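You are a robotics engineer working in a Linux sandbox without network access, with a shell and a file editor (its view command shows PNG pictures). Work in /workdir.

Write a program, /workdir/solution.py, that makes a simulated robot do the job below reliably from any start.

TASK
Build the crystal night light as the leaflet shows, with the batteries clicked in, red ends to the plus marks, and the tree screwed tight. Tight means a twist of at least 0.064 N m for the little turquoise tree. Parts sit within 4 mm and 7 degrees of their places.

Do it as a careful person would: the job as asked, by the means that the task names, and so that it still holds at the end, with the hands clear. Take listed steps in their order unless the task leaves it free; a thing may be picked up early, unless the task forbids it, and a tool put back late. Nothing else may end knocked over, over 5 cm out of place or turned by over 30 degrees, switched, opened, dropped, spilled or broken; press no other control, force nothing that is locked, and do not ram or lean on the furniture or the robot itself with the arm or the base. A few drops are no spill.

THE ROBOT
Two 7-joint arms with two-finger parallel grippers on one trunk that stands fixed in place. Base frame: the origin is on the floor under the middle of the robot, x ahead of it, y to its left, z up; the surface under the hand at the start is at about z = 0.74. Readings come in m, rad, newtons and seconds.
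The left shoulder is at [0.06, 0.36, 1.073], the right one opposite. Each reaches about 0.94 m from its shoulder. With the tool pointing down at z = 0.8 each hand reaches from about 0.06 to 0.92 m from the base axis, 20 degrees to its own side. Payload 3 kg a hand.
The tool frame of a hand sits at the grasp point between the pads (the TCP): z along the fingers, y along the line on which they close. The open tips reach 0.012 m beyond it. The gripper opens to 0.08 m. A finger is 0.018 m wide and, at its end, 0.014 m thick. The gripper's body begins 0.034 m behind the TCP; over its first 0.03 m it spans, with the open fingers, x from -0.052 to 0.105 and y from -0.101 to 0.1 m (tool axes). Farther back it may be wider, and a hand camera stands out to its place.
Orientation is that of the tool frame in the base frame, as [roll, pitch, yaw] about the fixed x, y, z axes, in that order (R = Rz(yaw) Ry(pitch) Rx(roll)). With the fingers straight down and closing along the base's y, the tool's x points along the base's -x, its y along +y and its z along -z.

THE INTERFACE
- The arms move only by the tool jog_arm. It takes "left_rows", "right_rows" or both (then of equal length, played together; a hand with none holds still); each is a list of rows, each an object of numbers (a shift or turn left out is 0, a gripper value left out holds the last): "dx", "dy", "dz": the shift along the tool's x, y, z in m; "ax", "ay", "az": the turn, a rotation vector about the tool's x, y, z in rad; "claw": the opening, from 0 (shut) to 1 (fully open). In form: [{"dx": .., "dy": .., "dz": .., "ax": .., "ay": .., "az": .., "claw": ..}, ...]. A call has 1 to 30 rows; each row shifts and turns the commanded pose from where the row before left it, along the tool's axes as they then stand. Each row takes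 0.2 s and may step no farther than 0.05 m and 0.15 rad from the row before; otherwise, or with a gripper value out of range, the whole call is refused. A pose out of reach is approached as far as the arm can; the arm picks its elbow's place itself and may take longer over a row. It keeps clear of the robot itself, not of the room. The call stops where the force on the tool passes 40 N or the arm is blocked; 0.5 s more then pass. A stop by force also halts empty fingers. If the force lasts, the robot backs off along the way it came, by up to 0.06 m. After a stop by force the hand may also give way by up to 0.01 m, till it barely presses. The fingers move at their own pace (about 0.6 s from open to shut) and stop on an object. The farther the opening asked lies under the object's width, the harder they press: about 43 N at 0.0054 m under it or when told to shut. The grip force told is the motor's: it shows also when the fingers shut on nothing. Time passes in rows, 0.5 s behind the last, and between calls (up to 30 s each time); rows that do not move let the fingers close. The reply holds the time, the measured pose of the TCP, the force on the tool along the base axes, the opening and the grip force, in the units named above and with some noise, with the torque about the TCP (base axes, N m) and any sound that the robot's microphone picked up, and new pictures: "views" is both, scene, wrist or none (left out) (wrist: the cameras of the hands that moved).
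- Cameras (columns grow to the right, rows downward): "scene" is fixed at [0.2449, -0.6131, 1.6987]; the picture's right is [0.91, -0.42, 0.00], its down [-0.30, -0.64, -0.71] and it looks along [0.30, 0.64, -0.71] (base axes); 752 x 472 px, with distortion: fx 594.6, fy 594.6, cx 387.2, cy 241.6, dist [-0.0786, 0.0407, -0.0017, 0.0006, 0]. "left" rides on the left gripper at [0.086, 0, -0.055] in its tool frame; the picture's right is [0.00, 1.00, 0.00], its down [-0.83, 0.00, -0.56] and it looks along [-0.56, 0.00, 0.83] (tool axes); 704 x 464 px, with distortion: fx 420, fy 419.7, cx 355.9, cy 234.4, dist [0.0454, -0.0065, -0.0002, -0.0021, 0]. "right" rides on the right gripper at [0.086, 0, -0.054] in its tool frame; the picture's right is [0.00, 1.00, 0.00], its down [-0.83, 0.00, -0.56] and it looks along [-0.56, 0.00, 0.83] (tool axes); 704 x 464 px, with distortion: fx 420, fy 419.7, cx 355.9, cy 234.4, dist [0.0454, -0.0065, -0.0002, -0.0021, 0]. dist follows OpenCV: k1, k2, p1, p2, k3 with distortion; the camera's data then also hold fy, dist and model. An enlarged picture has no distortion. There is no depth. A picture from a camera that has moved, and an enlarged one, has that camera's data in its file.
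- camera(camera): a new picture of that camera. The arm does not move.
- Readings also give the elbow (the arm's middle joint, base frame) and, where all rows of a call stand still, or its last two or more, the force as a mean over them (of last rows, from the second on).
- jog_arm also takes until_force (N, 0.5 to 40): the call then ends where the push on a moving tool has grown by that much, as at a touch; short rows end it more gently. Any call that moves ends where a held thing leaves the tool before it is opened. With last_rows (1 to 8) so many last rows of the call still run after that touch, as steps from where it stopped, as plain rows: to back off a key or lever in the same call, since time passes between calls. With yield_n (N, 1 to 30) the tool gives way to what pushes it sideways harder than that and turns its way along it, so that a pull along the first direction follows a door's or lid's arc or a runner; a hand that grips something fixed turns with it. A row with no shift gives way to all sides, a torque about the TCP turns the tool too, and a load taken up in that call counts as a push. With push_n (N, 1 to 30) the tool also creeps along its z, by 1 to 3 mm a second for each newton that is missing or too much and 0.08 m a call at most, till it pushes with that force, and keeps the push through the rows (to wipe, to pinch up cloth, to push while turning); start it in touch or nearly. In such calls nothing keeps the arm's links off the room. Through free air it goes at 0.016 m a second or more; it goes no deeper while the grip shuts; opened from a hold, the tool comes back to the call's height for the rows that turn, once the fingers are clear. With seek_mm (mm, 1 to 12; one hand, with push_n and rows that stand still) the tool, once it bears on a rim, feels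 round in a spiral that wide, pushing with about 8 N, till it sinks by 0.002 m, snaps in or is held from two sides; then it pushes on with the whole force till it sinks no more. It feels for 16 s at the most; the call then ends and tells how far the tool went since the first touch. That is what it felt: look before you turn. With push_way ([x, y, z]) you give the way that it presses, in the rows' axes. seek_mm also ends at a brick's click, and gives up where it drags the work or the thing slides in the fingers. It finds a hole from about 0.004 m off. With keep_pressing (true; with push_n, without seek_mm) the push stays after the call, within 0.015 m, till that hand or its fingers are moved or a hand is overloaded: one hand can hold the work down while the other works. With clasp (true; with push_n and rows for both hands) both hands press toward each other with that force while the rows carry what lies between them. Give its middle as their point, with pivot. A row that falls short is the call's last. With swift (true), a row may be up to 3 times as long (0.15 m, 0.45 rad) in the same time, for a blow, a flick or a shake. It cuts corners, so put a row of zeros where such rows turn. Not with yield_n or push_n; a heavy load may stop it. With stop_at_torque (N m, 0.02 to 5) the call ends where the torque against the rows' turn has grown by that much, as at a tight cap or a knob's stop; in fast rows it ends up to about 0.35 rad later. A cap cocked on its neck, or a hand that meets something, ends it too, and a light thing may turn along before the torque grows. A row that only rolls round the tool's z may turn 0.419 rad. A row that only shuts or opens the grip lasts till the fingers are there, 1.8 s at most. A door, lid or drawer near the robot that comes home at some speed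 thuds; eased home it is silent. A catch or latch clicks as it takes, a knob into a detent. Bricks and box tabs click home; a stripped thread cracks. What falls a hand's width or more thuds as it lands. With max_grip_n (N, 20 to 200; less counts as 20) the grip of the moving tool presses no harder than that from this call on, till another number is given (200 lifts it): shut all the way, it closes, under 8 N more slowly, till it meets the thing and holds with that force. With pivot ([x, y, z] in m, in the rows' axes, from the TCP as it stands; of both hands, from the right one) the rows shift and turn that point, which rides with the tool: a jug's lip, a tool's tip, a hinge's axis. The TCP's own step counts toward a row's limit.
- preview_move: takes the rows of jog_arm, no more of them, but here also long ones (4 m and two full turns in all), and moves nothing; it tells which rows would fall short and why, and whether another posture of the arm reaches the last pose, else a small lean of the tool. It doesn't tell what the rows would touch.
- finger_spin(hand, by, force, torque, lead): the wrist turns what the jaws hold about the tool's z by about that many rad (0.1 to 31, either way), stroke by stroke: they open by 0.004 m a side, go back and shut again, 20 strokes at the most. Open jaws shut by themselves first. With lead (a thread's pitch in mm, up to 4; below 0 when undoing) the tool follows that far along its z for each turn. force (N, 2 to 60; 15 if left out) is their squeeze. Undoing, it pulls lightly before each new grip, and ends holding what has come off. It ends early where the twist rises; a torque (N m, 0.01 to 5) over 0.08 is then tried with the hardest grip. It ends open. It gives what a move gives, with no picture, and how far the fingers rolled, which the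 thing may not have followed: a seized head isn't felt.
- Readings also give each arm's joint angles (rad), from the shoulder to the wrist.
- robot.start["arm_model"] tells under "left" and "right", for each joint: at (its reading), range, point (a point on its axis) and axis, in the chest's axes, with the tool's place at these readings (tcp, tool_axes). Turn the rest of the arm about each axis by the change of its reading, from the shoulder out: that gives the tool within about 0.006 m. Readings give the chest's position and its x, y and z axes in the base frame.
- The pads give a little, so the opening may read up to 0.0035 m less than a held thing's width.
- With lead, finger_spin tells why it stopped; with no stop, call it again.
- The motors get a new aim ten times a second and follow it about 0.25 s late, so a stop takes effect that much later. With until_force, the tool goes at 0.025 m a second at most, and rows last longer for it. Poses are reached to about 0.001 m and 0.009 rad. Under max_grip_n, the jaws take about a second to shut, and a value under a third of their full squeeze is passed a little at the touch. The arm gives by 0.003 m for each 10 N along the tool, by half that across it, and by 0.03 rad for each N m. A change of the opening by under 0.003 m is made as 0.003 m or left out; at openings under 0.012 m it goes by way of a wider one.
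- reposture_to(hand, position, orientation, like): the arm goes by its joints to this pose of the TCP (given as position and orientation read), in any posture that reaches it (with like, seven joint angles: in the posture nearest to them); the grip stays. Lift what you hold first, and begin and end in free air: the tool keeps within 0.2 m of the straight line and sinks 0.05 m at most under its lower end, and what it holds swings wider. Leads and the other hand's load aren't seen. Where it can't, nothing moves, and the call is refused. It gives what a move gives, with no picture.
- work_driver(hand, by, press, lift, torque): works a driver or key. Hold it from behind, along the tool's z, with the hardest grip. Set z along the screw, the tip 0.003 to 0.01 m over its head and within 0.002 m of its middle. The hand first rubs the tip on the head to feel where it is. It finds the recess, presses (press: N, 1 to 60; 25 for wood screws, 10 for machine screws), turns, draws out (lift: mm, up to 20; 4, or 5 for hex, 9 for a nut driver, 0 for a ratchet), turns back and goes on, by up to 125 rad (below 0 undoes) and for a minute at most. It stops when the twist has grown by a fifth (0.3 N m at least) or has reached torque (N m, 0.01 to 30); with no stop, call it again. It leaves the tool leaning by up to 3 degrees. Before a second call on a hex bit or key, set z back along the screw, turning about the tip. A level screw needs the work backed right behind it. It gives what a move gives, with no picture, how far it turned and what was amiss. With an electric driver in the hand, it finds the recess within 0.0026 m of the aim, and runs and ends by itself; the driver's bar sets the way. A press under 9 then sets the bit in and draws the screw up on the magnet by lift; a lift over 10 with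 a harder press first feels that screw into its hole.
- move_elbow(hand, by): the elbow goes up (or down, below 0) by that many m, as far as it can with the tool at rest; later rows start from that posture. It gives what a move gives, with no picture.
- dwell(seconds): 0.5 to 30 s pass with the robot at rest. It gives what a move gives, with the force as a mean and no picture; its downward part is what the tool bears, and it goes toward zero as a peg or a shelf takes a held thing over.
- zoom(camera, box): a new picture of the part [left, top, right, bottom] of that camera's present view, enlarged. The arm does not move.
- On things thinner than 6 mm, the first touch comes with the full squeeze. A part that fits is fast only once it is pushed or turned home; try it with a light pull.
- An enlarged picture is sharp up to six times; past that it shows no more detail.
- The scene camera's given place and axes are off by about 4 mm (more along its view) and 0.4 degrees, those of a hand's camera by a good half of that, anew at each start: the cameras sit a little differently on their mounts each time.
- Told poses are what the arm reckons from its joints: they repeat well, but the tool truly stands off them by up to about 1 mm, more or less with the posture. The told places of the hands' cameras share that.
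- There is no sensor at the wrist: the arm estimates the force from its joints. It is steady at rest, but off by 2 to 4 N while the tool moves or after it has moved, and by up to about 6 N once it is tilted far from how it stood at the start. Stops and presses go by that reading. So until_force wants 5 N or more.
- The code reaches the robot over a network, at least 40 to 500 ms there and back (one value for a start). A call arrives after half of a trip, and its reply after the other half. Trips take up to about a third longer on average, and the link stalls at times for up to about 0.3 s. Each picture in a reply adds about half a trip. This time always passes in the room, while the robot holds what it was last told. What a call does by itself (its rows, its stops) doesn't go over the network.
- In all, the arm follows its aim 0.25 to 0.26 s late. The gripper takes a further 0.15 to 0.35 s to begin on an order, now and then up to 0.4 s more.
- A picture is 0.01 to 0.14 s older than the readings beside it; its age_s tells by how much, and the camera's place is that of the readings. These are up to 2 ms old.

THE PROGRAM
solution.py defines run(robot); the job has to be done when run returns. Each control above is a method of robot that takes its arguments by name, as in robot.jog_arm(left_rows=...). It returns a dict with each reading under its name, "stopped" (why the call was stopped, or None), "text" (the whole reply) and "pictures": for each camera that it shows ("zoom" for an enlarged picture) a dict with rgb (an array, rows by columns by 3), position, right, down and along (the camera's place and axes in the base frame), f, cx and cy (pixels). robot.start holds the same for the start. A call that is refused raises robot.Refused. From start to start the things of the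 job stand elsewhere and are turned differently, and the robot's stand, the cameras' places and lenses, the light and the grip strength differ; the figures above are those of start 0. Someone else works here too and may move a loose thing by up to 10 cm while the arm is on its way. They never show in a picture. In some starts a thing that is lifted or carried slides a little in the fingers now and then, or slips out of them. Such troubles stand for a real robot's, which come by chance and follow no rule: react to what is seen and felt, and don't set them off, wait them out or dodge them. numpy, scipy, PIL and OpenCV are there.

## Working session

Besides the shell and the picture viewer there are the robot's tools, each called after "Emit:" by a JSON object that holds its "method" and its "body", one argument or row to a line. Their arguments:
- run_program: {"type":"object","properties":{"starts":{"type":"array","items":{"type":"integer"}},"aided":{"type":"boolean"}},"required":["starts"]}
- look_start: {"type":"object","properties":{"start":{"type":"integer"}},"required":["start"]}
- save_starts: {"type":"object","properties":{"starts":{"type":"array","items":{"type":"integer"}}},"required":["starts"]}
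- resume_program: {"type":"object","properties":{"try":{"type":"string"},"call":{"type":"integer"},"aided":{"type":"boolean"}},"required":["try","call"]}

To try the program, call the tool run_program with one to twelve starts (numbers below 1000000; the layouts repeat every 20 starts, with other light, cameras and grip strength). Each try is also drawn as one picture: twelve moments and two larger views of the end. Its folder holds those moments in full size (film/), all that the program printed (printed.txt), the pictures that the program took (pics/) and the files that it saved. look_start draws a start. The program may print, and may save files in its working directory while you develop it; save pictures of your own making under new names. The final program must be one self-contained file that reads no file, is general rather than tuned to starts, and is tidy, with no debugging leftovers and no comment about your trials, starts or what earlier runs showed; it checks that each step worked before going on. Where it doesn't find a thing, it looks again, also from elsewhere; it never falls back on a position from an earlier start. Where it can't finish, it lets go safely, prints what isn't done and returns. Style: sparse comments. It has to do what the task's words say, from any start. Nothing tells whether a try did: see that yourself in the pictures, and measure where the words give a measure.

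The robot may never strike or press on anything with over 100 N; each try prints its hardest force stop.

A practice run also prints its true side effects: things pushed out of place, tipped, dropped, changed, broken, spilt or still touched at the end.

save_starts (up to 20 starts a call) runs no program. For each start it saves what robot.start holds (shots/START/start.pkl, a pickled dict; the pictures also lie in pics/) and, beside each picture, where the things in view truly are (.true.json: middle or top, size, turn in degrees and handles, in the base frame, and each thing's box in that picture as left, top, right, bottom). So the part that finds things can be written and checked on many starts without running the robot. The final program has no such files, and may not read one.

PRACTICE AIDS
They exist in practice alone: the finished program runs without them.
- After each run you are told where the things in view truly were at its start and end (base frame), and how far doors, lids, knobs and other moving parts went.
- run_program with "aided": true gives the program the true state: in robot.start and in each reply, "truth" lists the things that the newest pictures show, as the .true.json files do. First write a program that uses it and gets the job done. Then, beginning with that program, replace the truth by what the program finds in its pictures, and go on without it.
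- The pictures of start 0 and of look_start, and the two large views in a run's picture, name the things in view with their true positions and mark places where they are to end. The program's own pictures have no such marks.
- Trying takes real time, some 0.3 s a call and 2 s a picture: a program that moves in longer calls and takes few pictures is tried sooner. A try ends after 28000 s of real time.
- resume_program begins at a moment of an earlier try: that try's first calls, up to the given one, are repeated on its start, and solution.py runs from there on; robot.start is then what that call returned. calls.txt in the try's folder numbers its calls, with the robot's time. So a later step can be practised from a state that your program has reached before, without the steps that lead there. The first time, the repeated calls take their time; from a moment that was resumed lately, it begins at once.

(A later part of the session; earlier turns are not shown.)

```bash
cd /workdir; cat src/d_arm.py src/f_plan.py
```

```text
# ---------------------------------------------------------------- the arms

DOWN = turn(Y, np.pi)
CAMERA = pose((0.086, 0, -0.055)) @ turn(Y, -34.2 * DEG) @ turn(Z, np.pi / 2)
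TIP = 12.3 * MM
TWIST = 0.09
PARKED = {'left': (0, -0.45, 0, 1.7, 0, 1.3, 0), 'right': (-0.36, -0.45, 0, 2.4, 0, 1.19, -0.36)}


def finger_solids(width):
    inner = width / 2 / MM
    return [grid(xs, (side * (inner + a), side * (inner + b)), zs) for side in (-1, 1)
            for xs, a, b, zs in (((-9, 9), 0, 14, (-8, TIP / MM)), ((-10, 10), 9, 21, (-17, -8)),
                                 ((-11, 11), 11, 27, (-36, -17)))]


def make_hand():
    """The shut hand as points, the room that each wants, and the side to which each moves on opening."""
    pieces = [(skin(solid, 6 * MM), 0.3, np.sign(solid[0, 1] + solid[-1, 1])) for solid in finger_solids(0)]
    pieces += [(grid(range(-9, 10, 3), side * np.linspace(0, 14, 7), [TIP / MM]), 0.3, side) for side in (-1, 1)]
    pieces += [(skin(grid((-21, 21), (-99, 99), (-37, -37)), 9 * MM), 3.5, 0),
               (skin(grid((-23, 23), (-102, 102), (-150, -50)), 25 * MM), 4, 0),
               (skin(grid((-52, -30), (-17, 17), (-83, -46)), 12 * MM), 3, 0),
               (carry(CAMERA, skin(grid((-17, 17), (-12, 12), (-25, 1)), 12 * MM)), 4, 0),
               (grid([0], [0], range(-245, -130, 27)), 56, 0)]
    table = np.vstack([np.column_stack([p, np.full(len(p), room * MM), np.full(len(p), side)]) for p, room, side in pieces])
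    return table[:, :3], table[:, 3], table[:, 4]


HAND, HAND_ROOM, HAND_SIDE = make_hand()


def hand_points(tools, widths):
    local = HAND + np.reshape(widths, (-1, 1, 1)) / 2 * HAND_SIDE[:, None] * Y
    return local @ tools[:, :3, :3].swapaxes(1, 2) + tools[:, None, :3, 3]


def backed(tools, distance):
    """Tool poses drawn back, half way between straight up and along the fingers."""
    tools = np.array(tools)
    tools[..., :3, 3] += distance * unit(Z - tools[..., :3, 2])
    return tools


class Chain:
    """Kinematics of one arm, for many postures at once."""

    def __init__(self, start, hand):
        model = start['arm_model'][hand]
        chest = pose(start['chest position'], np.transpose(start['chest axes']))
        self.rest = np.array(model['at'])
        self.low, self.high = np.transpose(model['range'])
        self.points = carry(chest, model['point'])
        self.axes = unit(np.array(model['axis']) @ chest[:3, :3].T)
        self.tool = chest @ pose(model['tcp'], Rotation.from_matrix(np.transpose(model['tool_axes'])).as_matrix())
        shoulder, upper, elbow, wrist = self.points[[0, 2, 3, 4]]
        self.sense = -np.sign(self.axes[0, 2])
        hinge, back, side = self.axes[3:6] * [[1], [self.sense], [1]]
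        balls = [(3, (shoulder + upper) / 2, 75), (3, upper, 70), (3, elbow + 0.055 * hinge, 75),
                 (3, elbow - 0.055 * hinge, 75), (4, wrist + 0.37 * back, 75), (4, wrist + 0.3 * back, 72),
                 (5, wrist + 0.22 * back, 68), (5, wrist + 0.15 * back - 0.065 * side, 55),
                 (5, wrist + 0.07 * back - 0.085 * side, 52), (5, wrist - 0.075 * side, 66), (5, wrist, 66),
                 (7, carry(self.tool, -0.235 * Z), 56), (7, carry(self.tool, -0.15 * Z), 56)]
        self.ball_links, self.ball_points, radii = map(np.array, zip(*balls))
        self.ball_radii = radii * MM
        self.column = Box(grid((-98, 98), (-85, 85), (-400, 90)), pose(shoulder))

    def links(self, q):
        frames = [np.tile(np.eye(4), (len(q), 1, 1))]
        for point, axis, angle in zip(self.points, self.axes, (q - self.rest).T):
            joint = frames[0].copy()
            joint[:, :3, :3] = Rotation.from_rotvec(angle[:, None] * axis).as_matrix()
            joint[:, :3, 3] = point - joint[:, :3, :3] @ point
            frames.append(frames[-1] @ joint)
        return np.stack(frames, 1)

    def tools(self, q):
        return self.links(q)[:, 7] @ self.tool

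    def balls(self, q):
        links = self.links(q)[:, self.ball_links]
        return np.einsum('nkij,kj->nki', links[..., :3, :3], self.ball_points) + links[..., :3, 3]

    def own_room(self, q):
        """The spare room between forearm and wrist and the arm's own shoulder."""
        balls = self.balls(q)[:, 6:] - self.points[0]
        axis = self.links(q)[:, 1, None, :3, :3] @ self.axes[1]
        cheek = axis * np.clip((balls * axis).sum(-1, keepdims=True), -0.075, 0.075)
        gaps = np.minimum(np.linalg.norm(balls - cheek, axis=-1), np.linalg.norm(balls[..., :2], axis=-1) - 0.04
                          + np.maximum(balls[..., 2], 0))
        return (gaps - self.ball_radii[6:]).min(1) - 0.068

    def solve(self, targets, q, as_jogged=False):
        """Postures near q that reach the targets, and which of them do. A jog does not shun the joints' ends."""
        for _ in range(25):
            links = self.links(q)
            tools = links[:, 7] @ self.tool
            twist = Rotation.from_matrix(targets[:, :3, :3] @ tools[:, :3, :3].swapaxes(1, 2)).as_rotvec()
            error = np.hstack([targets[:, :3, 3] - tools[:, :3, 3], 0.25 * twist])
            axes = np.einsum('nkij,kj->nki', links[:, :7, :3, :3], self.axes)
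            points = np.einsum('nkij,kj->nki', links[:, :7, :3, :3], self.points) + links[:, :7, :3, 3]
            J = np.concatenate([np.cross(axes, tools[:, None, :3, 3] - points), 0.25 * axes], 2)
            ease = 1 if as_jogged else np.clip(np.minimum(q - self.low, self.high - q) / 0.5, 0.15, 1)[..., None] ** 2
            step = (ease * J @ np.linalg.solve(J.swapaxes(1, 2) @ (ease * J) + 1e-4 * np.eye(6), error[..., None]))[..., 0]
            step /= np.maximum(np.abs(step).max(1, keepdims=True) / (0.12 if as_jogged else 0.4), 1)
            q = np.clip(q + step, self.low + 0.06, self.high - 0.06)
        return q, np.linalg.norm(error, axis=1) < 0.5 * MM

    def seeds(self, targets):
        """For each target, postures to start from: the elbow up or swung aside, the wrist either way round."""
        offset = targets[:, :3, 3] - self.points[0]
        bearing = self.sense * np.arctan2(offset[:, 1], offset[:, 0])
        yaw = self.sense * np.arctan2(-targets[:, 0, 1], targets[:, 1, 1])
        q = np.tile([(0, 0.3, 0, 2.0, 0, 1.0, 0), (0.9, 0.5, -0.7, 2.2, 0.4, 1.0, 0), (-0.7, 0.4, 0.6, 2.2, -0.3, 1.0, 0),
                     (1.4, 0.8, -1.3, 2.2, 0.9, 1.0, -0.4), (0.6, 0.3, -0.4, 2.8, 1.3, 0.2, -1.2),
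                     (0.6, 0.3, -0.4, 2.8, 2.3, 0.2, -2.1), (-0.6, 0.3, 0.4, 2.8, -1.3, 0.2, 1.2),
                     (-0.6, 0.3, 0.4, 2.8, -2.3, 0.2, 2.1)], (len(targets), 1, 1))
        q[..., 0] -= bearing[:, None]
        q[..., 6] = (q[..., 6] + (yaw - bearing)[:, None] + 0.8 + np.pi) % (2 * np.pi) - np.pi - 0.8
        return np.clip(q, self.low + 0.1, self.high - 0.1)

    def strain(self, q):
        room = np.minimum(q - self.low, self.high - q) - (0, 0, 0, 0, 0, 0.25, 0)
        lift = self.balls(q)[:, 2:4, 2].mean(1) - self.points[0, 2]
        return 2 * np.exp(-room / 0.15).sum(1) + 2 * np.exp(-(q[:, 3] - 0.45) / 0.2) + 3 * (0.33 - lift)


class Arm:
    """One arm, its gripper and its camera."""

    def __init__(self, robot, hand):
        self.robot, self.hand = robot, hand
        self.chain = Chain(robot.start, hand)
        self.parked = np.array(PARKED[hand], float)
        self.mount, self.calibrated = CAMERA, False
        self.grey = np.full(3, 115.0)
        self.snapped = False
        self.note(robot.start)

    def note(self, reply):
        hand = self.hand
        self.T = pose(reply[f'{hand}_position'], Rotation.from_euler('xyz', reply[f'{hand}_orientation']).as_matrix())
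        self.q = np.array(reply[f'{hand}_joint angles'])
        self.width = reply[f'{hand}_width']
        self.stopped = reply.get('stopped')
        self.snapped |= 'snap' in str(reply.get('heard'))
        return reply

    def parked_boxes(self):
        chain, q = self.chain, self.parked[None]
        balls = [Box(slab(r, r, -r, r), pose(ball)) for ball, r in zip(chain.balls(q)[0], chain.ball_radii / MM)]
        return [chain.column, Box(grid((-55, 105), (-105, 105), (-150, 15)), chain.tools(q)[0]), *balls]

    def jog(self, rows, **options):
        return self.note(self.robot.jog_arm(**{f'{self.hand}_rows': rows}, **options))

    def glide(self, goal, stride=15 * MM, **options):
        """A straight move in rows of about this stride. Tells whether it went all the way."""
        step = step_of(inv(self.T) @ goal)
        n = int(np.clip(np.ceil(max(np.linalg.norm(step[:3]) / stride, np.linalg.norm(step[3:]) / 0.1)), 1, 30))
        stations = [nudge(step * k / n) for k in range(n + 1)]
        self.jog([dict(zip(('dx', 'dy', 'dz', 'ax', 'ay', 'az'), step_of(inv(a) @ b).tolist()))
                  for a, b in zip(stations, stations[1:])], **options)
        return not self.stopped

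    def reach(self, goal, tolerance=1.2 * MM, **options):
        for _ in range(3):
            if apart(self.T, goal) < tolerance and angle_between(self.T, goal) < 7 * tolerance:
                return
            if not self.glide(goal, **options):
                raise Stuck(f'the hand was stopped: {self.stopped}')
        if apart(self.T, goal) > 2 * MM + tolerance:
            raise Stuck('the arm fell short')

    def push(self, force, **options):
        """Presses straight down."""
        self.jog([{}] * 12, push_n=force, push_way=(-self.T[2, :3]).tolist(), **options)

    def spin(self, angle):
        """Screws what the fingers hold in or out. Tells how far they rolled."""
        reply = self.robot.finger_spin(hand=self.hand, by=float(angle), force=20.0, torque=TWIST, lead=float(np.sign(angle)))
        return self.note(reply)['fingers rolled']

    def swing(self, q):
        """Goes to a posture by the joints, in legs that are shortened where the arm refuses them."""
        start, done, leg = self.q, 0, 1 / np.ceil(np.abs(q - self.q).max() + 0.01)
        while done < 0.999:
            stop = start + min(done + leg, 1) * (q - start)
            T = self.chain.tools(stop[None])[0]
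            try:
                self.note(self.robot.reposture_to(hand=self.hand, position=T[:3, 3].tolist(), like=stop.tolist(),
                                                  orientation=Rotation.from_matrix(T[:3, :3]).as_euler('xyz').tolist()))
            except self.robot.Refused as refusal:
                if leg * np.abs(q - start).max() < 0.2:
                    raise Stuck(f'the arm refused a move: {refusal}') from refusal
                leg /= 2
                continue
            if self.stopped:
                raise Stuck(f'the arm was stopped: {self.stopped}')
            done += leg

    def open(self, width):
        self.jog([{'claw': float(np.clip(width / 0.08, 0, 1))}, {}])

    def shut(self, squeeze):
        self.jog([{'claw': 0.0}, {}, {}], max_grip_n=squeeze)

    def look(self, blockers=()):
        picture = self.jog([{}], views='wrist')['pictures'][self.hand]
        fingers = [Box(solid, self.T, 2 * MM) for solid in finger_solids(self.width)]
        view = View(picture, self.T, self.mount, [*fingers, *blockers])
        view.balance(self.grey)
        return view


# ---------------------------------------------------------------- planning

HOVER = 60 * MM
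READY = np.array((0.2, -0.1, 0, 2.0, 0, 1.5, -0.8))
# goals: poses for the thing; rise: how high over them it arrives; slack: how far the fingers open there;
# stroke: how far the hand has to roll there.
Errand = namedtuple('Errand', 'goals rise leans slack stroke', defaults=(0,))
# grasp: the tool in the thing's frame; posture: that of the arm over the thing.
Plan = namedtuple('Plan', 'cost planner thing errand grasp width opening posture')
# A push along the table with shut fingers. tool: where it begins; stroke: its way.
Sweep = namedtuple('Sweep', 'cost planner thing tool stroke posture')


def grasps(thing, leans):
    """Tool poses that hold the thing, with its width there and their cost."""
    options = []
    middles = carry(thing.T, [np.array(hold.middle) * MM for hold in thing.kind.holds])
    for hold, middle in zip(thing.kind.holds, middles):
        if middle[2] < middles[:, 2].max() - 9 * MM:
            continue
        for line in np.vstack([hold.lines, np.negative(hold.lines)]) @ thing.T[:3, :3].T:
            for lean in np.array(leans) * DEG if abs(line[2]) < (0.4 if thing.kind is TREE else 0.22) else []:
                z = carry(turn(line, lean), unit(line * line[2] - Z))
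                depth = min((hold.reach - 9 * abs(np.sin(lean))) * MM / np.cos(lean) - TIP, -2 * MM)
                tool = pose(middle + depth * z, np.column_stack([np.cross(line, z), line, z]))
                seen_end_on = np.linalg.norm((inv(thing.T) @ tool @ CAMERA)[:2, 3]) < 45 * MM
                options.append((tool, hold.width * MM, hold.cost + 3 * seen_end_on))
    return [np.array([option[k] for option in options]) for k in range(3)]


def raised(poses, height):
    return shift(z=height) @ poses


class Planner:
    """Chooses grasps, postures and ways for one arm that keep clear of the scene and of the other arm."""

    def __init__(self, arm, other, scene):
        self.arm, self.scene, self.chain = arm, scene, arm.chain
        self.bounds = other.parked_boxes()
        self.shunned = []
        self.chance = np.random.default_rng(0)

    def obstacles(self, without=None):
        return self.scene.obstacles(without) + self.bounds

    def hand_room(self, tools, widths, boxes):
        return self.scene.clearance(hand_points(tools, widths), HAND_ROOM, boxes + [self.chain.column])

    def arm_room(self, q, boxes):
        return np.minimum(self.scene.clearance(self.chain.balls(q), self.chain.ball_radii, boxes), self.chain.own_room(q))

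    def crowding(self, tools, widths, boxes):
        """A cost for the hand at these poses and just over them; endless where it does not fit."""
        cost = np.full(len(tools), np.inf)
        fits = self.hand_room(tools, widths, boxes) > -0.3 * MM
        if fits.any():
            room = np.minimum(*[self.hand_room(backed(tools[fits], d), widths[fits], boxes) for d in (9 * MM, HOVER)])
            tilt = np.arccos(np.clip(-tools[fits, 2, 2], -1, 1))
            cost[fits] = np.where(room > 0, 2.5 * np.exp(-room / (3 * MM)) + 2 * tilt, np.inf)
        return cost

    def postures(self, lows, highs, boxes, stroke=0):
        """For pairs of tool poses, the best posture at the high one that goes on to the low one, and its cost."""
        chain, seeds = self.chain, self.chain.seeds(lows)
        n = seeds.shape[1]
        q, reached = chain.solve(np.repeat(lows, n, 0), seeds.reshape(-1, 7))
        cost, live = np.full(len(q), np.inf), np.flatnonzero(reached)
        if len(live):
            q[live], fine = chain.solve(highs[live // n], q[live])
            stops = [q[live]]
            for roll in (0, stroke) if stroke else (0,):
                stop, reached = chain.solve(lows[live // n] @ turn(Z, roll), stops[-1], as_jogged=True)
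                stops, fine = stops + [stop], fine & reached
            room = np.min([self.arm_room(stop, boxes) for stop in stops], 0) - 12 * MM
            effort = np.max([chain.strain(stop) for stop in stops], 0) + 0.5 * np.abs(stops[1] - stops[0]).max(1)
            for shunned in self.shunned:
                effort += 3 * (np.abs(stops[0] - shunned).max(1) < 0.35)
            cost[live] = np.where(fine & (room > 0), effort + 2 * np.exp(-np.abs(room) / 0.015), np.inf)
        cost = cost.reshape(-1, n)
        return q.reshape(-1, n, 7)[np.arange(len(lows)), cost.argmin(1)], cost.min(1)

    def rate(self, tools, highs, widths, boxes, stroke=0):
        """Postures and costs for the hand at these poses."""
        keys = np.round(np.column_stack([tools[:, :3].reshape(-1, 12), widths]), 4) + 0.0
        _, first, back = np.unique(keys, axis=0, return_index=True, return_inverse=True)
        cost = np.max([self.crowding(tools[first] @ turn(Z, roll), widths[first], boxes)
                       for roll in np.linspace(0, stroke, 7 if stroke else 1)], 0)
        q, fits = np.zeros((len(first), 7)), np.isfinite(cost)
        if fits.any():
            q[fits], extra = self.postures(tools[first[fits]], highs[first[fits]], boxes, stroke)
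            cost[fits] += extra
        return q[back.ravel()], cost[back.ravel()]

    def plan(self, thing, errand):
        """The best way to take the thing, so that it can then be set on one of the errand's goals."""
        boxes = self.obstacles(thing)
        tools, widths, cost = grasps(thing, errand.leans)
        if not len(tools) or not errand.goals:
            return None
        tools, widths, cost = np.tile(tools, (2, 1, 1)), np.tile(widths, 2), np.r_[cost, cost + 1.5]
        openings = np.minimum(widths + np.repeat((16 * MM, 5 * MM), len(widths) // 2), 0.08)
        starts, extra = self.rate(tools, backed(tools, HOVER), openings, boxes)
        cost = cost + extra
        order = np.argsort(cost)[:np.isfinite(cost).sum()]
        best = None
        for batch in np.array_split(order, len(order) // 16 + 1):
            if not len(batch) or best and best.cost < cost[batch[0]] + 1.5:
                break
            i, j = np.array(list(product(batch, range(len(errand.goals))))).T
            held = inv(thing.T) @ tools[i]
            ends = np.array(errand.goals)[j] @ held
            stops, extra = self.rate(ends, raised(ends, errand.rise), widths[i] + errand.slack, boxes, errand.stroke)
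            total = cost[i] + extra + 0.15 * np.abs(stops - starts[i]).sum(1)
            k = np.argmin(total)
            if total[k] < (best.cost if best else np.inf):
                best = Plan(total[k], self, thing, errand, held[k], widths[i[k]], openings[i[k]], starts[i[k]])
        return best

    def deliveries(self, load, errand):
        """The goals that the thing in the fingers can be set on, best first, each with the posture over it."""
        if not errand.goals:
            return []
        ends = np.array(errand.goals) @ inv(load.T)
        widths = np.full(len(ends), self.arm.width + errand.slack)
        stops, cost = self.rate(ends, raised(ends, errand.rise), widths, self.obstacles(), errand.stroke)
        order = np.argsort(cost + 0.15 * np.abs(stops - self.arm.q).sum(1))
        return [(errand.goals[k], stops[k]) for k in order if np.isfinite(cost[k])]

    def elbowroom(self, thing, spots):
        """How far these places lie from other things: as they are, and with the tall ones counted wider."""
        scene = self.scene
        boxes = [box for other in scene.things + [scene.lamp()] if other is not thing for box in other.boxes()]
        gaps = np.array([box.gap(spots) for box in boxes])
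        heights = [max(box.corners[:, 2].max() - scene.table, np.ptp(thing.kind.skin[:, 2]), 0.04) for box in boxes]
        return gaps.min(0), (gaps - 0.4 * (np.array(heights)[:, None] - 0.04)).min(0)

    def sweep(self, thing):
        """The best push that brings a hemmed-in thing toward the open."""
        scene, boxes = self.scene, self.obstacles(thing)
        points, lengths = carry(thing.T, thing.kind.skin), np.linspace(0, 44 * MM, 12)
        options = []
        for heading in spun(pose(), 48):
            way = heading[:3, 0]
            paths = points + lengths[:, None, None] * way
            room = np.min([box.gap(paths).min(1) for box in boxes], 0)
            n = np.cumprod((room > min(room[0], 0) - 2.5 * MM) & (paths[..., 0].min(1) > scene.front + 0.02)).sum()
            if n < 5:
                continue
            gains = self.elbowroom(thing, thing.middle + np.outer((lengths[n - 1], 2 * lengths[n - 1]), way))[1]
            rear = ((points - thing.middle) @ way).min() - 2 * MM
            for turned, lean, side in product(spun(heading, 4), np.array((0, -15, 15, -30, 30)) * DEG, (0, -5, 5)):
                tool = turned @ turn(Y, lean) @ DOWN
                tip = carry(tool, slab(9, 14, TIP / MM, TIP / MM))
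                tool[:3, 3] = thing.middle + (rear - (tip @ way).max()) * way + side * MM * heading[:3, 1]
                tool[2, 3] = scene.table + 3 * MM - tip[:, 2].min()
                options.append((tool, (lengths[n - 1] + 2 * MM) * way, abs(side) / 5 - 100 * gains.mean()))
        if not options:
            return None
        tools, strokes, cost = map(np.array, zip(*options))
        for share in (0.5, 1):
            ahead = tools.copy()
            ahead[:, :3, 3] += share * strokes
            cost = cost + 0.3 * self.crowding(ahead, np.zeros(len(tools)), boxes)
        starts, extra = self.rate(tools, backed(tools, HOVER), np.zeros(len(tools)), self.obstacles())
        k = np.argmin(cost + extra)
        return Sweep(cost[k] + extra[k], self, thing, tools[k], strokes[k], starts[k]) if cost[k] + extra[k] < np.inf else None

    def free_spots(self, thing, radius, count=4):
        """The roomiest places on the table for the thing, those near it first."""
        scene = self.scene
        spots = grid(range(70, 420, 12), range(-650, -120, 12), [5]) + (scene.front, scene.left, scene.table)
        gaps, room = np.array(self.elbowroom(thing, spots)) - radius
        cramped = np.maximum(0.33 - np.linalg.norm((spots - self.chain.points[0])[:, :2], axis=1), 0)
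        score = np.minimum(room, 0.035) - 0.03 * np.linalg.norm(spots - thing.middle, axis=1) - 0.3 * cramped
        score[(gaps < 8 * MM) | (spots[:, 0] < scene.front + radius + 0.03)] = -1
        chosen = []
        while len(chosen) < count and score.max() > -1:
            chosen.append(spots[np.argmax(score)] - 5 * MM * Z)
            score[np.linalg.norm(spots - chosen[-1], axis=1) < 0.07] = -1
        return chosen

    def load_room(self, tools, load, boxes):
        points = carry(load.T, load.kind.skin) @ tools[:, :3, :3].swapaxes(1, 2) + tools[:, None, :3, 3]
        return self.scene.clearance(points, 0, boxes + [self.chain.column])

    def passable(self, stops, load, boxes, margin):
        """Whether the way through these postures keeps clear; it may be tight near its two ends only."""
        q = np.vstack([np.linspace(a, b, int(np.abs(b - a).max() / 0.03) + 3) for a, b in zip(stops, stops[1:])])
        tools = self.chain.tools(q)
        room = np.minimum(self.hand_room(tools, self.arm.width, boxes), self.arm_room(q, boxes))
        if load:
            room = np.minimum(room, self.load_room(tools, load, boxes))
        way = 0.9 * MM * np.arange(len(q))
        return (room > np.minimum(np.minimum(room[0] + way, room[-1] + way[::-1]), margin) - 2 * MM).all()

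    def detours(self, start, goal):
        """Postures to pass between two others: none, then ever higher ones, then ones off to any side."""
        yield []
        between = np.linspace(start, goal, 5)
        tools, levels = self.chain.tools(between), []
        for height in tools[[0, -1], 2, 3].min() + np.array((0.03, 0.06, 0.1, 0.15, 0.21, 0.28)):
            tools[:, 2, 3] = np.maximum(tools[:, 2, 3], height)
            levels.append(self.chain.solve(tools, between)[0])
            for chosen in ([2], [1], [3], [0], [4], [1, 3], [0, 4], [0, 2, 4], [0, 1, 2, 3, 4]):
                yield list(levels[-1][chosen])
        for k in range(120):
            vias = levels[k % len(levels)][::2] + self.chance.normal(0, [[0.04], [0.25], [0.04]], (3, 7))
            vias[1] += self.chance.random() * (READY - vias[1])
            yield list(np.clip(vias, self.chain.low + 0.06, self.chain.high - 0.06))

    def route(self, goal, load):
        boxes = self.obstacles()
        for margin in (18 * MM, 8 * MM):
            for vias in self.detours(self.arm.q, goal):
                if self.passable([self.arm.q, *vias, goal], load, boxes, margin):
                    return [*vias, goal]
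        raise Stuck('there is no clear way')
```

```bash
cd /workdir; cat src/a_geom.py src/b_vision.py
```

```text
"""Builds the crystal night light. The left arm does the work; the right one steps in where the left is cramped."""
from collections import namedtuple
from dataclasses import dataclass, replace
from itertools import product

import cv2
import numpy as np
from scipy.ndimage import gaussian_filter1d
from scipy.optimize import least_squares
from scipy.spatial.transform import Rotation

MM = 0.001
DEG = np.pi / 180
X, Y, Z = np.eye(3)


class Trouble(Exception):
    """A step did not work."""


class Misfit(Trouble):
    """The part in the fingers has to be set down and taken anew."""


class Stuck(Trouble):
    """The arm did not get where it was sent."""


# ---------------------------------------------------------------- geometry

def pose(position=(0, 0, 0), axes=None):
    T = np.eye(4)
    T[:3, 3] = position
    if axes is not None:
        T[:3, :3] = axes
    return T


def shift(x=0.0, y=0.0, z=0.0):
    return pose((x, y, z))


def turn(axis, angle):
    return pose(axes=Rotation.from_rotvec(np.asarray(axis) * angle).as_matrix())


def nudge(step):
    return pose(step[:3], Rotation.from_rotvec(step[3:]).as_matrix())


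def rigid(T):
    return nudge(step_of(T))


def step_of(T):
    return np.r_[T[:3, 3], Rotation.from_matrix(T[:3, :3]).as_rotvec()]


def inv(T):
    return pose(-T[:3, :3].T @ T[:3, 3], T[:3, :3].T)


def carry(T, points):
    return np.asarray(points) @ T[:3, :3].T + T[:3, 3]


def unit(v):
    return v / np.linalg.norm(v, axis=-1, keepdims=True)


def flat(position, yaw=0.0):
    return pose(position) @ turn(Z, yaw)


def spun(T, order):
    return [T @ turn(Z, 2 * np.pi * k / order) for k in range(order)]


def yaw_of(T):
    return np.arctan2(T[1, 0] - T[0, 1], T[0, 0] + T[1, 1])


def lean_of(T):
    return np.arccos(np.clip(T[2, 2], -1, 1))


def along(position, axis):
    """A pose whose z is the axis and whose y is level."""
    z = unit(np.asarray(axis, float))
    y = unit(np.cross(Z, z)) if abs(z[2]) < 0.9999 else Y
    return pose(position, np.column_stack([np.cross(y, z), y, z]))


def apart(A, B):
    return np.linalg.norm(A[:3, 3] - B[:3, 3])


def angle_between(A, B):
    return np.linalg.norm(step_of(inv(A) @ B)[3:])


def ring(radius, z, x=0.0, y=0.0, n=32):
    a = np.arange(n) * 2 * np.pi / n
    return np.column_stack([x + radius * np.cos(a), y + radius * np.sin(a), np.full(n, z)]) * MM


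def rod(radius, z0, z1, x=0.0, y=0.0, n=32):
    return np.vstack([ring(radius, z0, x, y, n), ring(radius, z1, x, y, n)])


def grid(xs, ys, zs):
    return np.stack(np.meshgrid(xs, ys, zs, indexing='ij'), -1).reshape(-1, 3) * MM


def slab(half_x, half_y, z0, z1, x=0.0, y=0.0):
    return grid((x - half_x, x + half_x), (y - half_y, y + half_y), (z0, z1))


def skin(solid, spacing):
    """Points on the faces of a cuboid."""
    low, high = solid.min(0), solid.max(0)
    points = grid(*[np.linspace(a, b, int(np.ceil((b - a) / spacing)) + 1) / MM for a, b in zip(low, high)])
    return points[(np.isclose(points, low) | np.isclose(points, high)).any(1)]


class Box:
    def __init__(self, solid, T, grow=0.0):
        self.corners = carry(T, solid)
        self.centre, self.axes = self.corners.mean(0), T[:3, :3]
        self.half = np.ptp(solid, axis=0) / 2 + grow

    def gap(self, points):
        d = np.array([np.abs(points @ axis - self.centre @ axis) - half for axis, half in zip(self.axes.T, self.half)])
        return np.sqrt((np.maximum(d, 0) ** 2).sum(0)) + np.minimum(d.max(0), 0)

    def hides(self, points, eye):
        start, way = (eye - self.centre) @ self.axes, (points - eye) @ self.axes + 1e-12
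        a, b = (-self.half - start) / way, (self.half - start) / way
        enter, leave = np.minimum(a, b).max(-1), np.maximum(a, b).min(-1)
        return (enter < leave) & (leave > 0) & (enter < 1)


# ---------------------------------------------------------------- pictures

# Colour mixes that rise where a picture passes into a shape of that colour.
TONES = {
    'light': (0.33, 0.34, 0.33), 'dark': (-0.33, -0.34, -0.33), 'white': (0, 0, 1),
    'blue': (-1, 0, 1), 'red': (1, -0.7, -0.3), 'green': (-0.8, 1, -0.2),
    'pink': (0.8, -1.6, 0.8), 'brass': (0.4, 0.6, -1), 'wood': (1, 0, -1),
    'copper': (1, -0.8, -0.2), 'gold': (1, 0, 0),
}

# Colours by each channel's share of the mean, and that mean against the table's.
COLOURS = {
    'blue': lambda r, g, b, v: (b > 1.3) & (r < 0.85) & (b > g + 0.35) & (v > 0.25),
    'red': lambda r, g, b, v: (r > 1.45) & (g < 0.8) & (v > 0.25),
    'green': lambda r, g, b, v: (g > 1.3) & (b < g - 0.45),
    'teal': lambda r, g, b, v: (r < 0.8) & (g > 1.08) & (np.abs(b - g) < 0.33),
    'pink': lambda r, g, b, v: (r > 1.08) & (g < 0.93) & (b > g + 0.02) & (v > 0.5),
    'brass': lambda r, g, b, v: (b < 0.58) & (g > 1.02) & (r > 1.25),
    'copper': lambda r, g, b, v: (r > 1.14) & (g < 0.99) & (b < g - 0.04) & (v > 0.5),
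    'walnut': lambda r, g, b, v: (r > 1.13) & (g < 1) & (b < g) & (v < 0.7),
    'wood': lambda r, g, b, v: (r > 1.2) & (g > 0.96) & (g < 1.04) & (b < 0.8) & (v > 0.6),
    'pale': lambda r, g, b, v: (r > 1.1) & (g > 1.03) & (b > 0.6) & (b < 0.85) & (v > 0.95),
    'white': lambda r, g, b, v: (np.abs(r - b) < 0.2) & (v > 1.25),
    'grey': lambda r, g, b, v: (np.abs(r - b) < 0.16) & (np.abs(g - 1) < 0.05) & (v > 0.5) & (v < 1.4),
    'black': lambda r, g, b, v: (np.abs(r - b) < 0.3) & (v < 0.55),
}

# A convex shape (or, with loop, an outline in order). Solid ones hide what lies behind them.
Shape = namedtuple('Shape', 'points tone solid loop', defaults=(False, False))
Edges = namedtuple('Edges', 'points normals targets found roughness')


def pick_pixels(image, pixels):
    h, w = image.shape[:2]
    return image[np.int32(np.clip(pixels[..., 1] + 0.5, 0, h - 1)), np.int32(np.clip(pixels[..., 0] + 0.5, 0, w - 1))]


class View:
    """A picture, free of distortion, with its camera's place and the boxes that ride in front of it."""

    def __init__(self, picture, tool, mount, blockers):
        self.tool = tool
        self.T = tool @ mount
        self.f = picture['f']
        self.centre = np.array([picture['cx'], picture['cy']]) - 0.5
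        rgb = np.asarray(picture['rgb'], np.float32)
        if picture.get('dist') is not None:
            K = np.array([[self.f, 0, self.centre[0]], [0, self.f, self.centre[1]], [0, 0, 1]])
            lens = K.copy()
            lens[1, 1] = picture.get('fy', self.f)
            maps = cv2.initUndistortRectifyMap(lens, np.asarray(picture['dist'], float), None, K,
                                               rgb.shape[1::-1], cv2.CV_32FC1)
            rgb = cv2.remap(rgb, *maps, cv2.INTER_CUBIC, borderMode=cv2.BORDER_REPLICATE)
        self.rgb = cv2.GaussianBlur(rgb, (0, 0), 0.8)
        self.blockers = blockers
        self.layers = {}
        covered = np.zeros(rgb.shape[:2], np.uint8)
        for box in blockers:
            self.paint(covered, box.corners)
        self.clear = covered == 0

    def balance(self, grey):
        """Scales the channels so that this colour becomes an even 115."""
        self.rgb *= np.float32(115 / grey)
        self.layers.clear()

    def colour(self, name):
        if 'shares' not in self.layers:
            mean = self.rgb.mean(2) + 1
            self.layers['shares'] = [*np.moveaxis((self.rgb + 1) / mean[..., None], 2, 0), mean / 115]
        if ('colour', name) not in self.layers:
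            self.layers['colour', name] = COLOURS[name](*self.layers['shares'])
        return self.layers['colour', name]

    def tone(self, name, distance):
        if name == 'teal':
            size = 2 * int(4 * MM * self.f / distance) + 1
            round_brush = cv2.getStructuringElement(cv2.MORPH_ELLIPSE, (size, size))
            crown = cv2.morphologyEx(np.uint8(self.colour(name)), cv2.MORPH_CLOSE, round_brush)
            return cv2.blur(np.float32(crown) * 15 * size, (size // 2 | 1,) * 2)
        if name not in self.layers:
            self.layers[name] = self.rgb @ np.float32(TONES[name])
        return self.layers[name]

    def depth(self, points):
        return (points - self.T[:3, 3]) @ self.T[:3, 2]

    def project(self, points):
        c = (points - self.T[:3, 3]) @ self.T[:3, :3]
        return self.f * c[..., :2] / np.maximum(c[..., 2:], 0.01) + self.centre

    def on_plane(self, pixels, z):
        d = (pixels - self.centre) / self.f
        rays = np.column_stack([d, np.ones(len(d))]) @ self.T[:3, :3].T
        return self.T[:3, 3] + rays * (z - self.T[2, 3]) / np.minimum(rays[:, 2:], -0.02)

    def paint(self, mask, points):
        hull = cv2.convexHull(np.int32(self.project(points) + 0.5))
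        cv2.fillConvexPoly(mask, hull, 1)
        cv2.polylines(mask, [hull], True, 1, 4)

    def frames(self, pixels):
        return ((pixels > 4) & (pixels < np.array(self.rgb.shape[1::-1]) - 5)).all(-1)

    def sees(self, points, others=()):
        seen = self.frames(self.project(points))
        for box in (*self.blockers, *others):
            seen[seen] = ~box.hides(points[seen], self.T[:3, 3])
        return seen


def outline(view, shape, T):
    """Points along a shape's outline in a view, in the part's frame, and their normals in the picture."""
    pixels = view.project(carry(T, shape.points))
    a = np.arange(len(pixels)) if shape.loop else cv2.convexHull(np.float32(pixels), returnPoints=False).ravel()
    b = np.roll(a, -1)
    sides = pixels[b] - pixels[a]
    lengths = np.linalg.norm(sides, axis=1) + 1e-9
    ends = np.cumsum(lengths)
    n = int(np.clip(ends[-1] / 4, 12, 240))
    s = (np.arange(n) + 0.5) * ends[-1] / n
    k = np.searchsorted(ends, s)
    t = (1 - (ends[k] - s) / lengths[k])[:, None]
    sense = np.sign(np.sum(pixels[a, 0] * sides[:, 1] - pixels[a, 1] * sides[:, 0])) or 1
    return shape.points[a[k]] * (1 - t) + shape.points[b[k]] * t, sense * sides[k, ::-1] * (1, -1) / lengths[k, None]


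def visible_outline(view, model, T, others):
    """The model's outline where nothing hides it: points, normals and tones."""
    ranks = [(not s.solid, np.linalg.norm(carry(T, s.points.mean(0)) - view.T[:3, 3])) for s in model]
    covered = np.zeros(view.rgb.shape[:2], np.uint8)
    pieces = [(np.zeros((0, 3)), np.zeros((0, 2)), np.zeros(0, str))]
    for i in sorted(range(len(model)), key=ranks.__getitem__):
        shape = model[i]
        corners = carry(T, shape.points)
        if view.depth(corners).min() < 0.02:
            continue
        if shape.tone:
            points, normals = outline(view, shape, T)
            free = pick_pixels(covered, view.project(carry(T, points))) == 0
            pieces.append((points[free], normals[free], np.full(free.sum(), shape.tone)))
        if shape.solid:
            view.paint(covered, corners)
    points, normals, tones = map(np.concatenate, zip(*pieces))
    seen = view.sees(carry(T, points), others)
    return points[seen], normals[seen], tones[seen]


def find_edges(view, model, T, reach, others):
    """Looks, across the model's visible outline, for the colour steps that belong there."""
    points, normals, tones = visible_outline(view, model, T, others)
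    pixels = view.project(carry(T, points))
    targets, found = np.sum(pixels * normals, 1), np.zeros(len(points), bool)
    roughness = np.where(tones == 'teal', 3, 1)
    for tone in set(tones):
        own = tones == tone
        distance = np.median(view.depth(carry(T, points[own])))
        span = int(np.clip((reach + (roughness[own][0] - 1) * MM) * view.f / distance, 2, 60))
        offsets = np.arange(-span - 4, span + 5, dtype=np.float32)
        lines = np.float32(pixels[own, None] + offsets[:, None] * normals[own, None])
        profile = cv2.remap(view.tone(tone, distance), lines[..., 0], lines[..., 1], cv2.INTER_LINEAR,
                            borderMode=cv2.BORDER_REPLICATE)
        fall = -gaussian_filter1d(profile, 1.0, order=1)
        k = np.argmax(fall[:, 4:-4] * (1 - 0.5 * (offsets[4:-4] / span) ** 2), 1) + 4
        before, peak, after = (fall[np.arange(len(k)), k + d] for d in (-1, 0, 1))
        fine = np.clip(0.5 * (after - before) / np.maximum(2 * peak - before - after, 1e-6), -1, 1)
        found[own] = (peak > max(2.0, 0.2 * np.percentile(peak, 75))) & (np.abs(fine) < 1)
        targets[own] += offsets[k] + fine
    return Edges(points, normals, targets, found, roughness)


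def misfit(view, edges, T):
    """How far each found edge lies from the model's, in m across the view."""
    world = carry(T, edges.points)
    pixels = np.sum(view.project(world) * edges.normals, 1) - edges.targets
    return pixels * view.depth(world) / view.f / edges.roughness


def agreement(views, model, T, tolerance, others=(), trust=0, wanted=0):
    """The share of the visible outline, or of so many wanted points, that is found; trust, if none is visible."""
    good = []
    for view in views:
        edges = find_edges(view, model, T, 2 * tolerance, others)
        good.append(edges.found & (np.abs(misfit(view, edges, T)) < tolerance))
    good = np.concatenate(good)
    return (good.sum() + 5 * trust) / (max(len(good), wanted) + 5)


def settle(errors, amount, reach):
    """A robust step toward small errors. The amounts are in units of how far each is likely to be off."""
    e = errors(amount)
    if len(e) < 6:
        return amount
    unity = np.eye(len(amount))
    J = np.column_stack([(errors(amount + d) - e) / 1e-3 for d in unity * 1e-3])
    change = np.zeros(len(amount))
    for scale in reach * np.array([1, 0.6, 0.4, 0.3, 0.25, 0.25, 0.25]):
        weights = (1 + ((e + J @ change) / scale) ** 2) ** -2 / scale ** 2 * min(25 / len(e), 1)
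        change = -np.linalg.solve((J.T * weights) @ J + unity, (J.T * weights) @ e + amount)
    return amount + change


def fit(views, model, T, frame, play, reaches, others=()):
    """Moves the model onto its edges. play: how far it is likely off, along and about the frame's axes."""
    def placed(a):
        return frame @ nudge(a * play) @ inv(frame) @ T

    def errors(a):
        return np.concatenate([misfit(view, edges, placed(a))[edges.found] for view, edges in sets])

    amount = np.zeros(6)
    for reach in reaches:
        sets = [(view, find_edges(view, model, placed(amount), reach * MM, others)) for view in views]
        amount = settle(errors, amount, reach * MM)
    return rigid(placed(amount))


def leeway(level, height, tilt, yaw):
    return np.array([level * MM, level * MM, height * MM, tilt * DEG, tilt * DEG, yaw * DEG])
```

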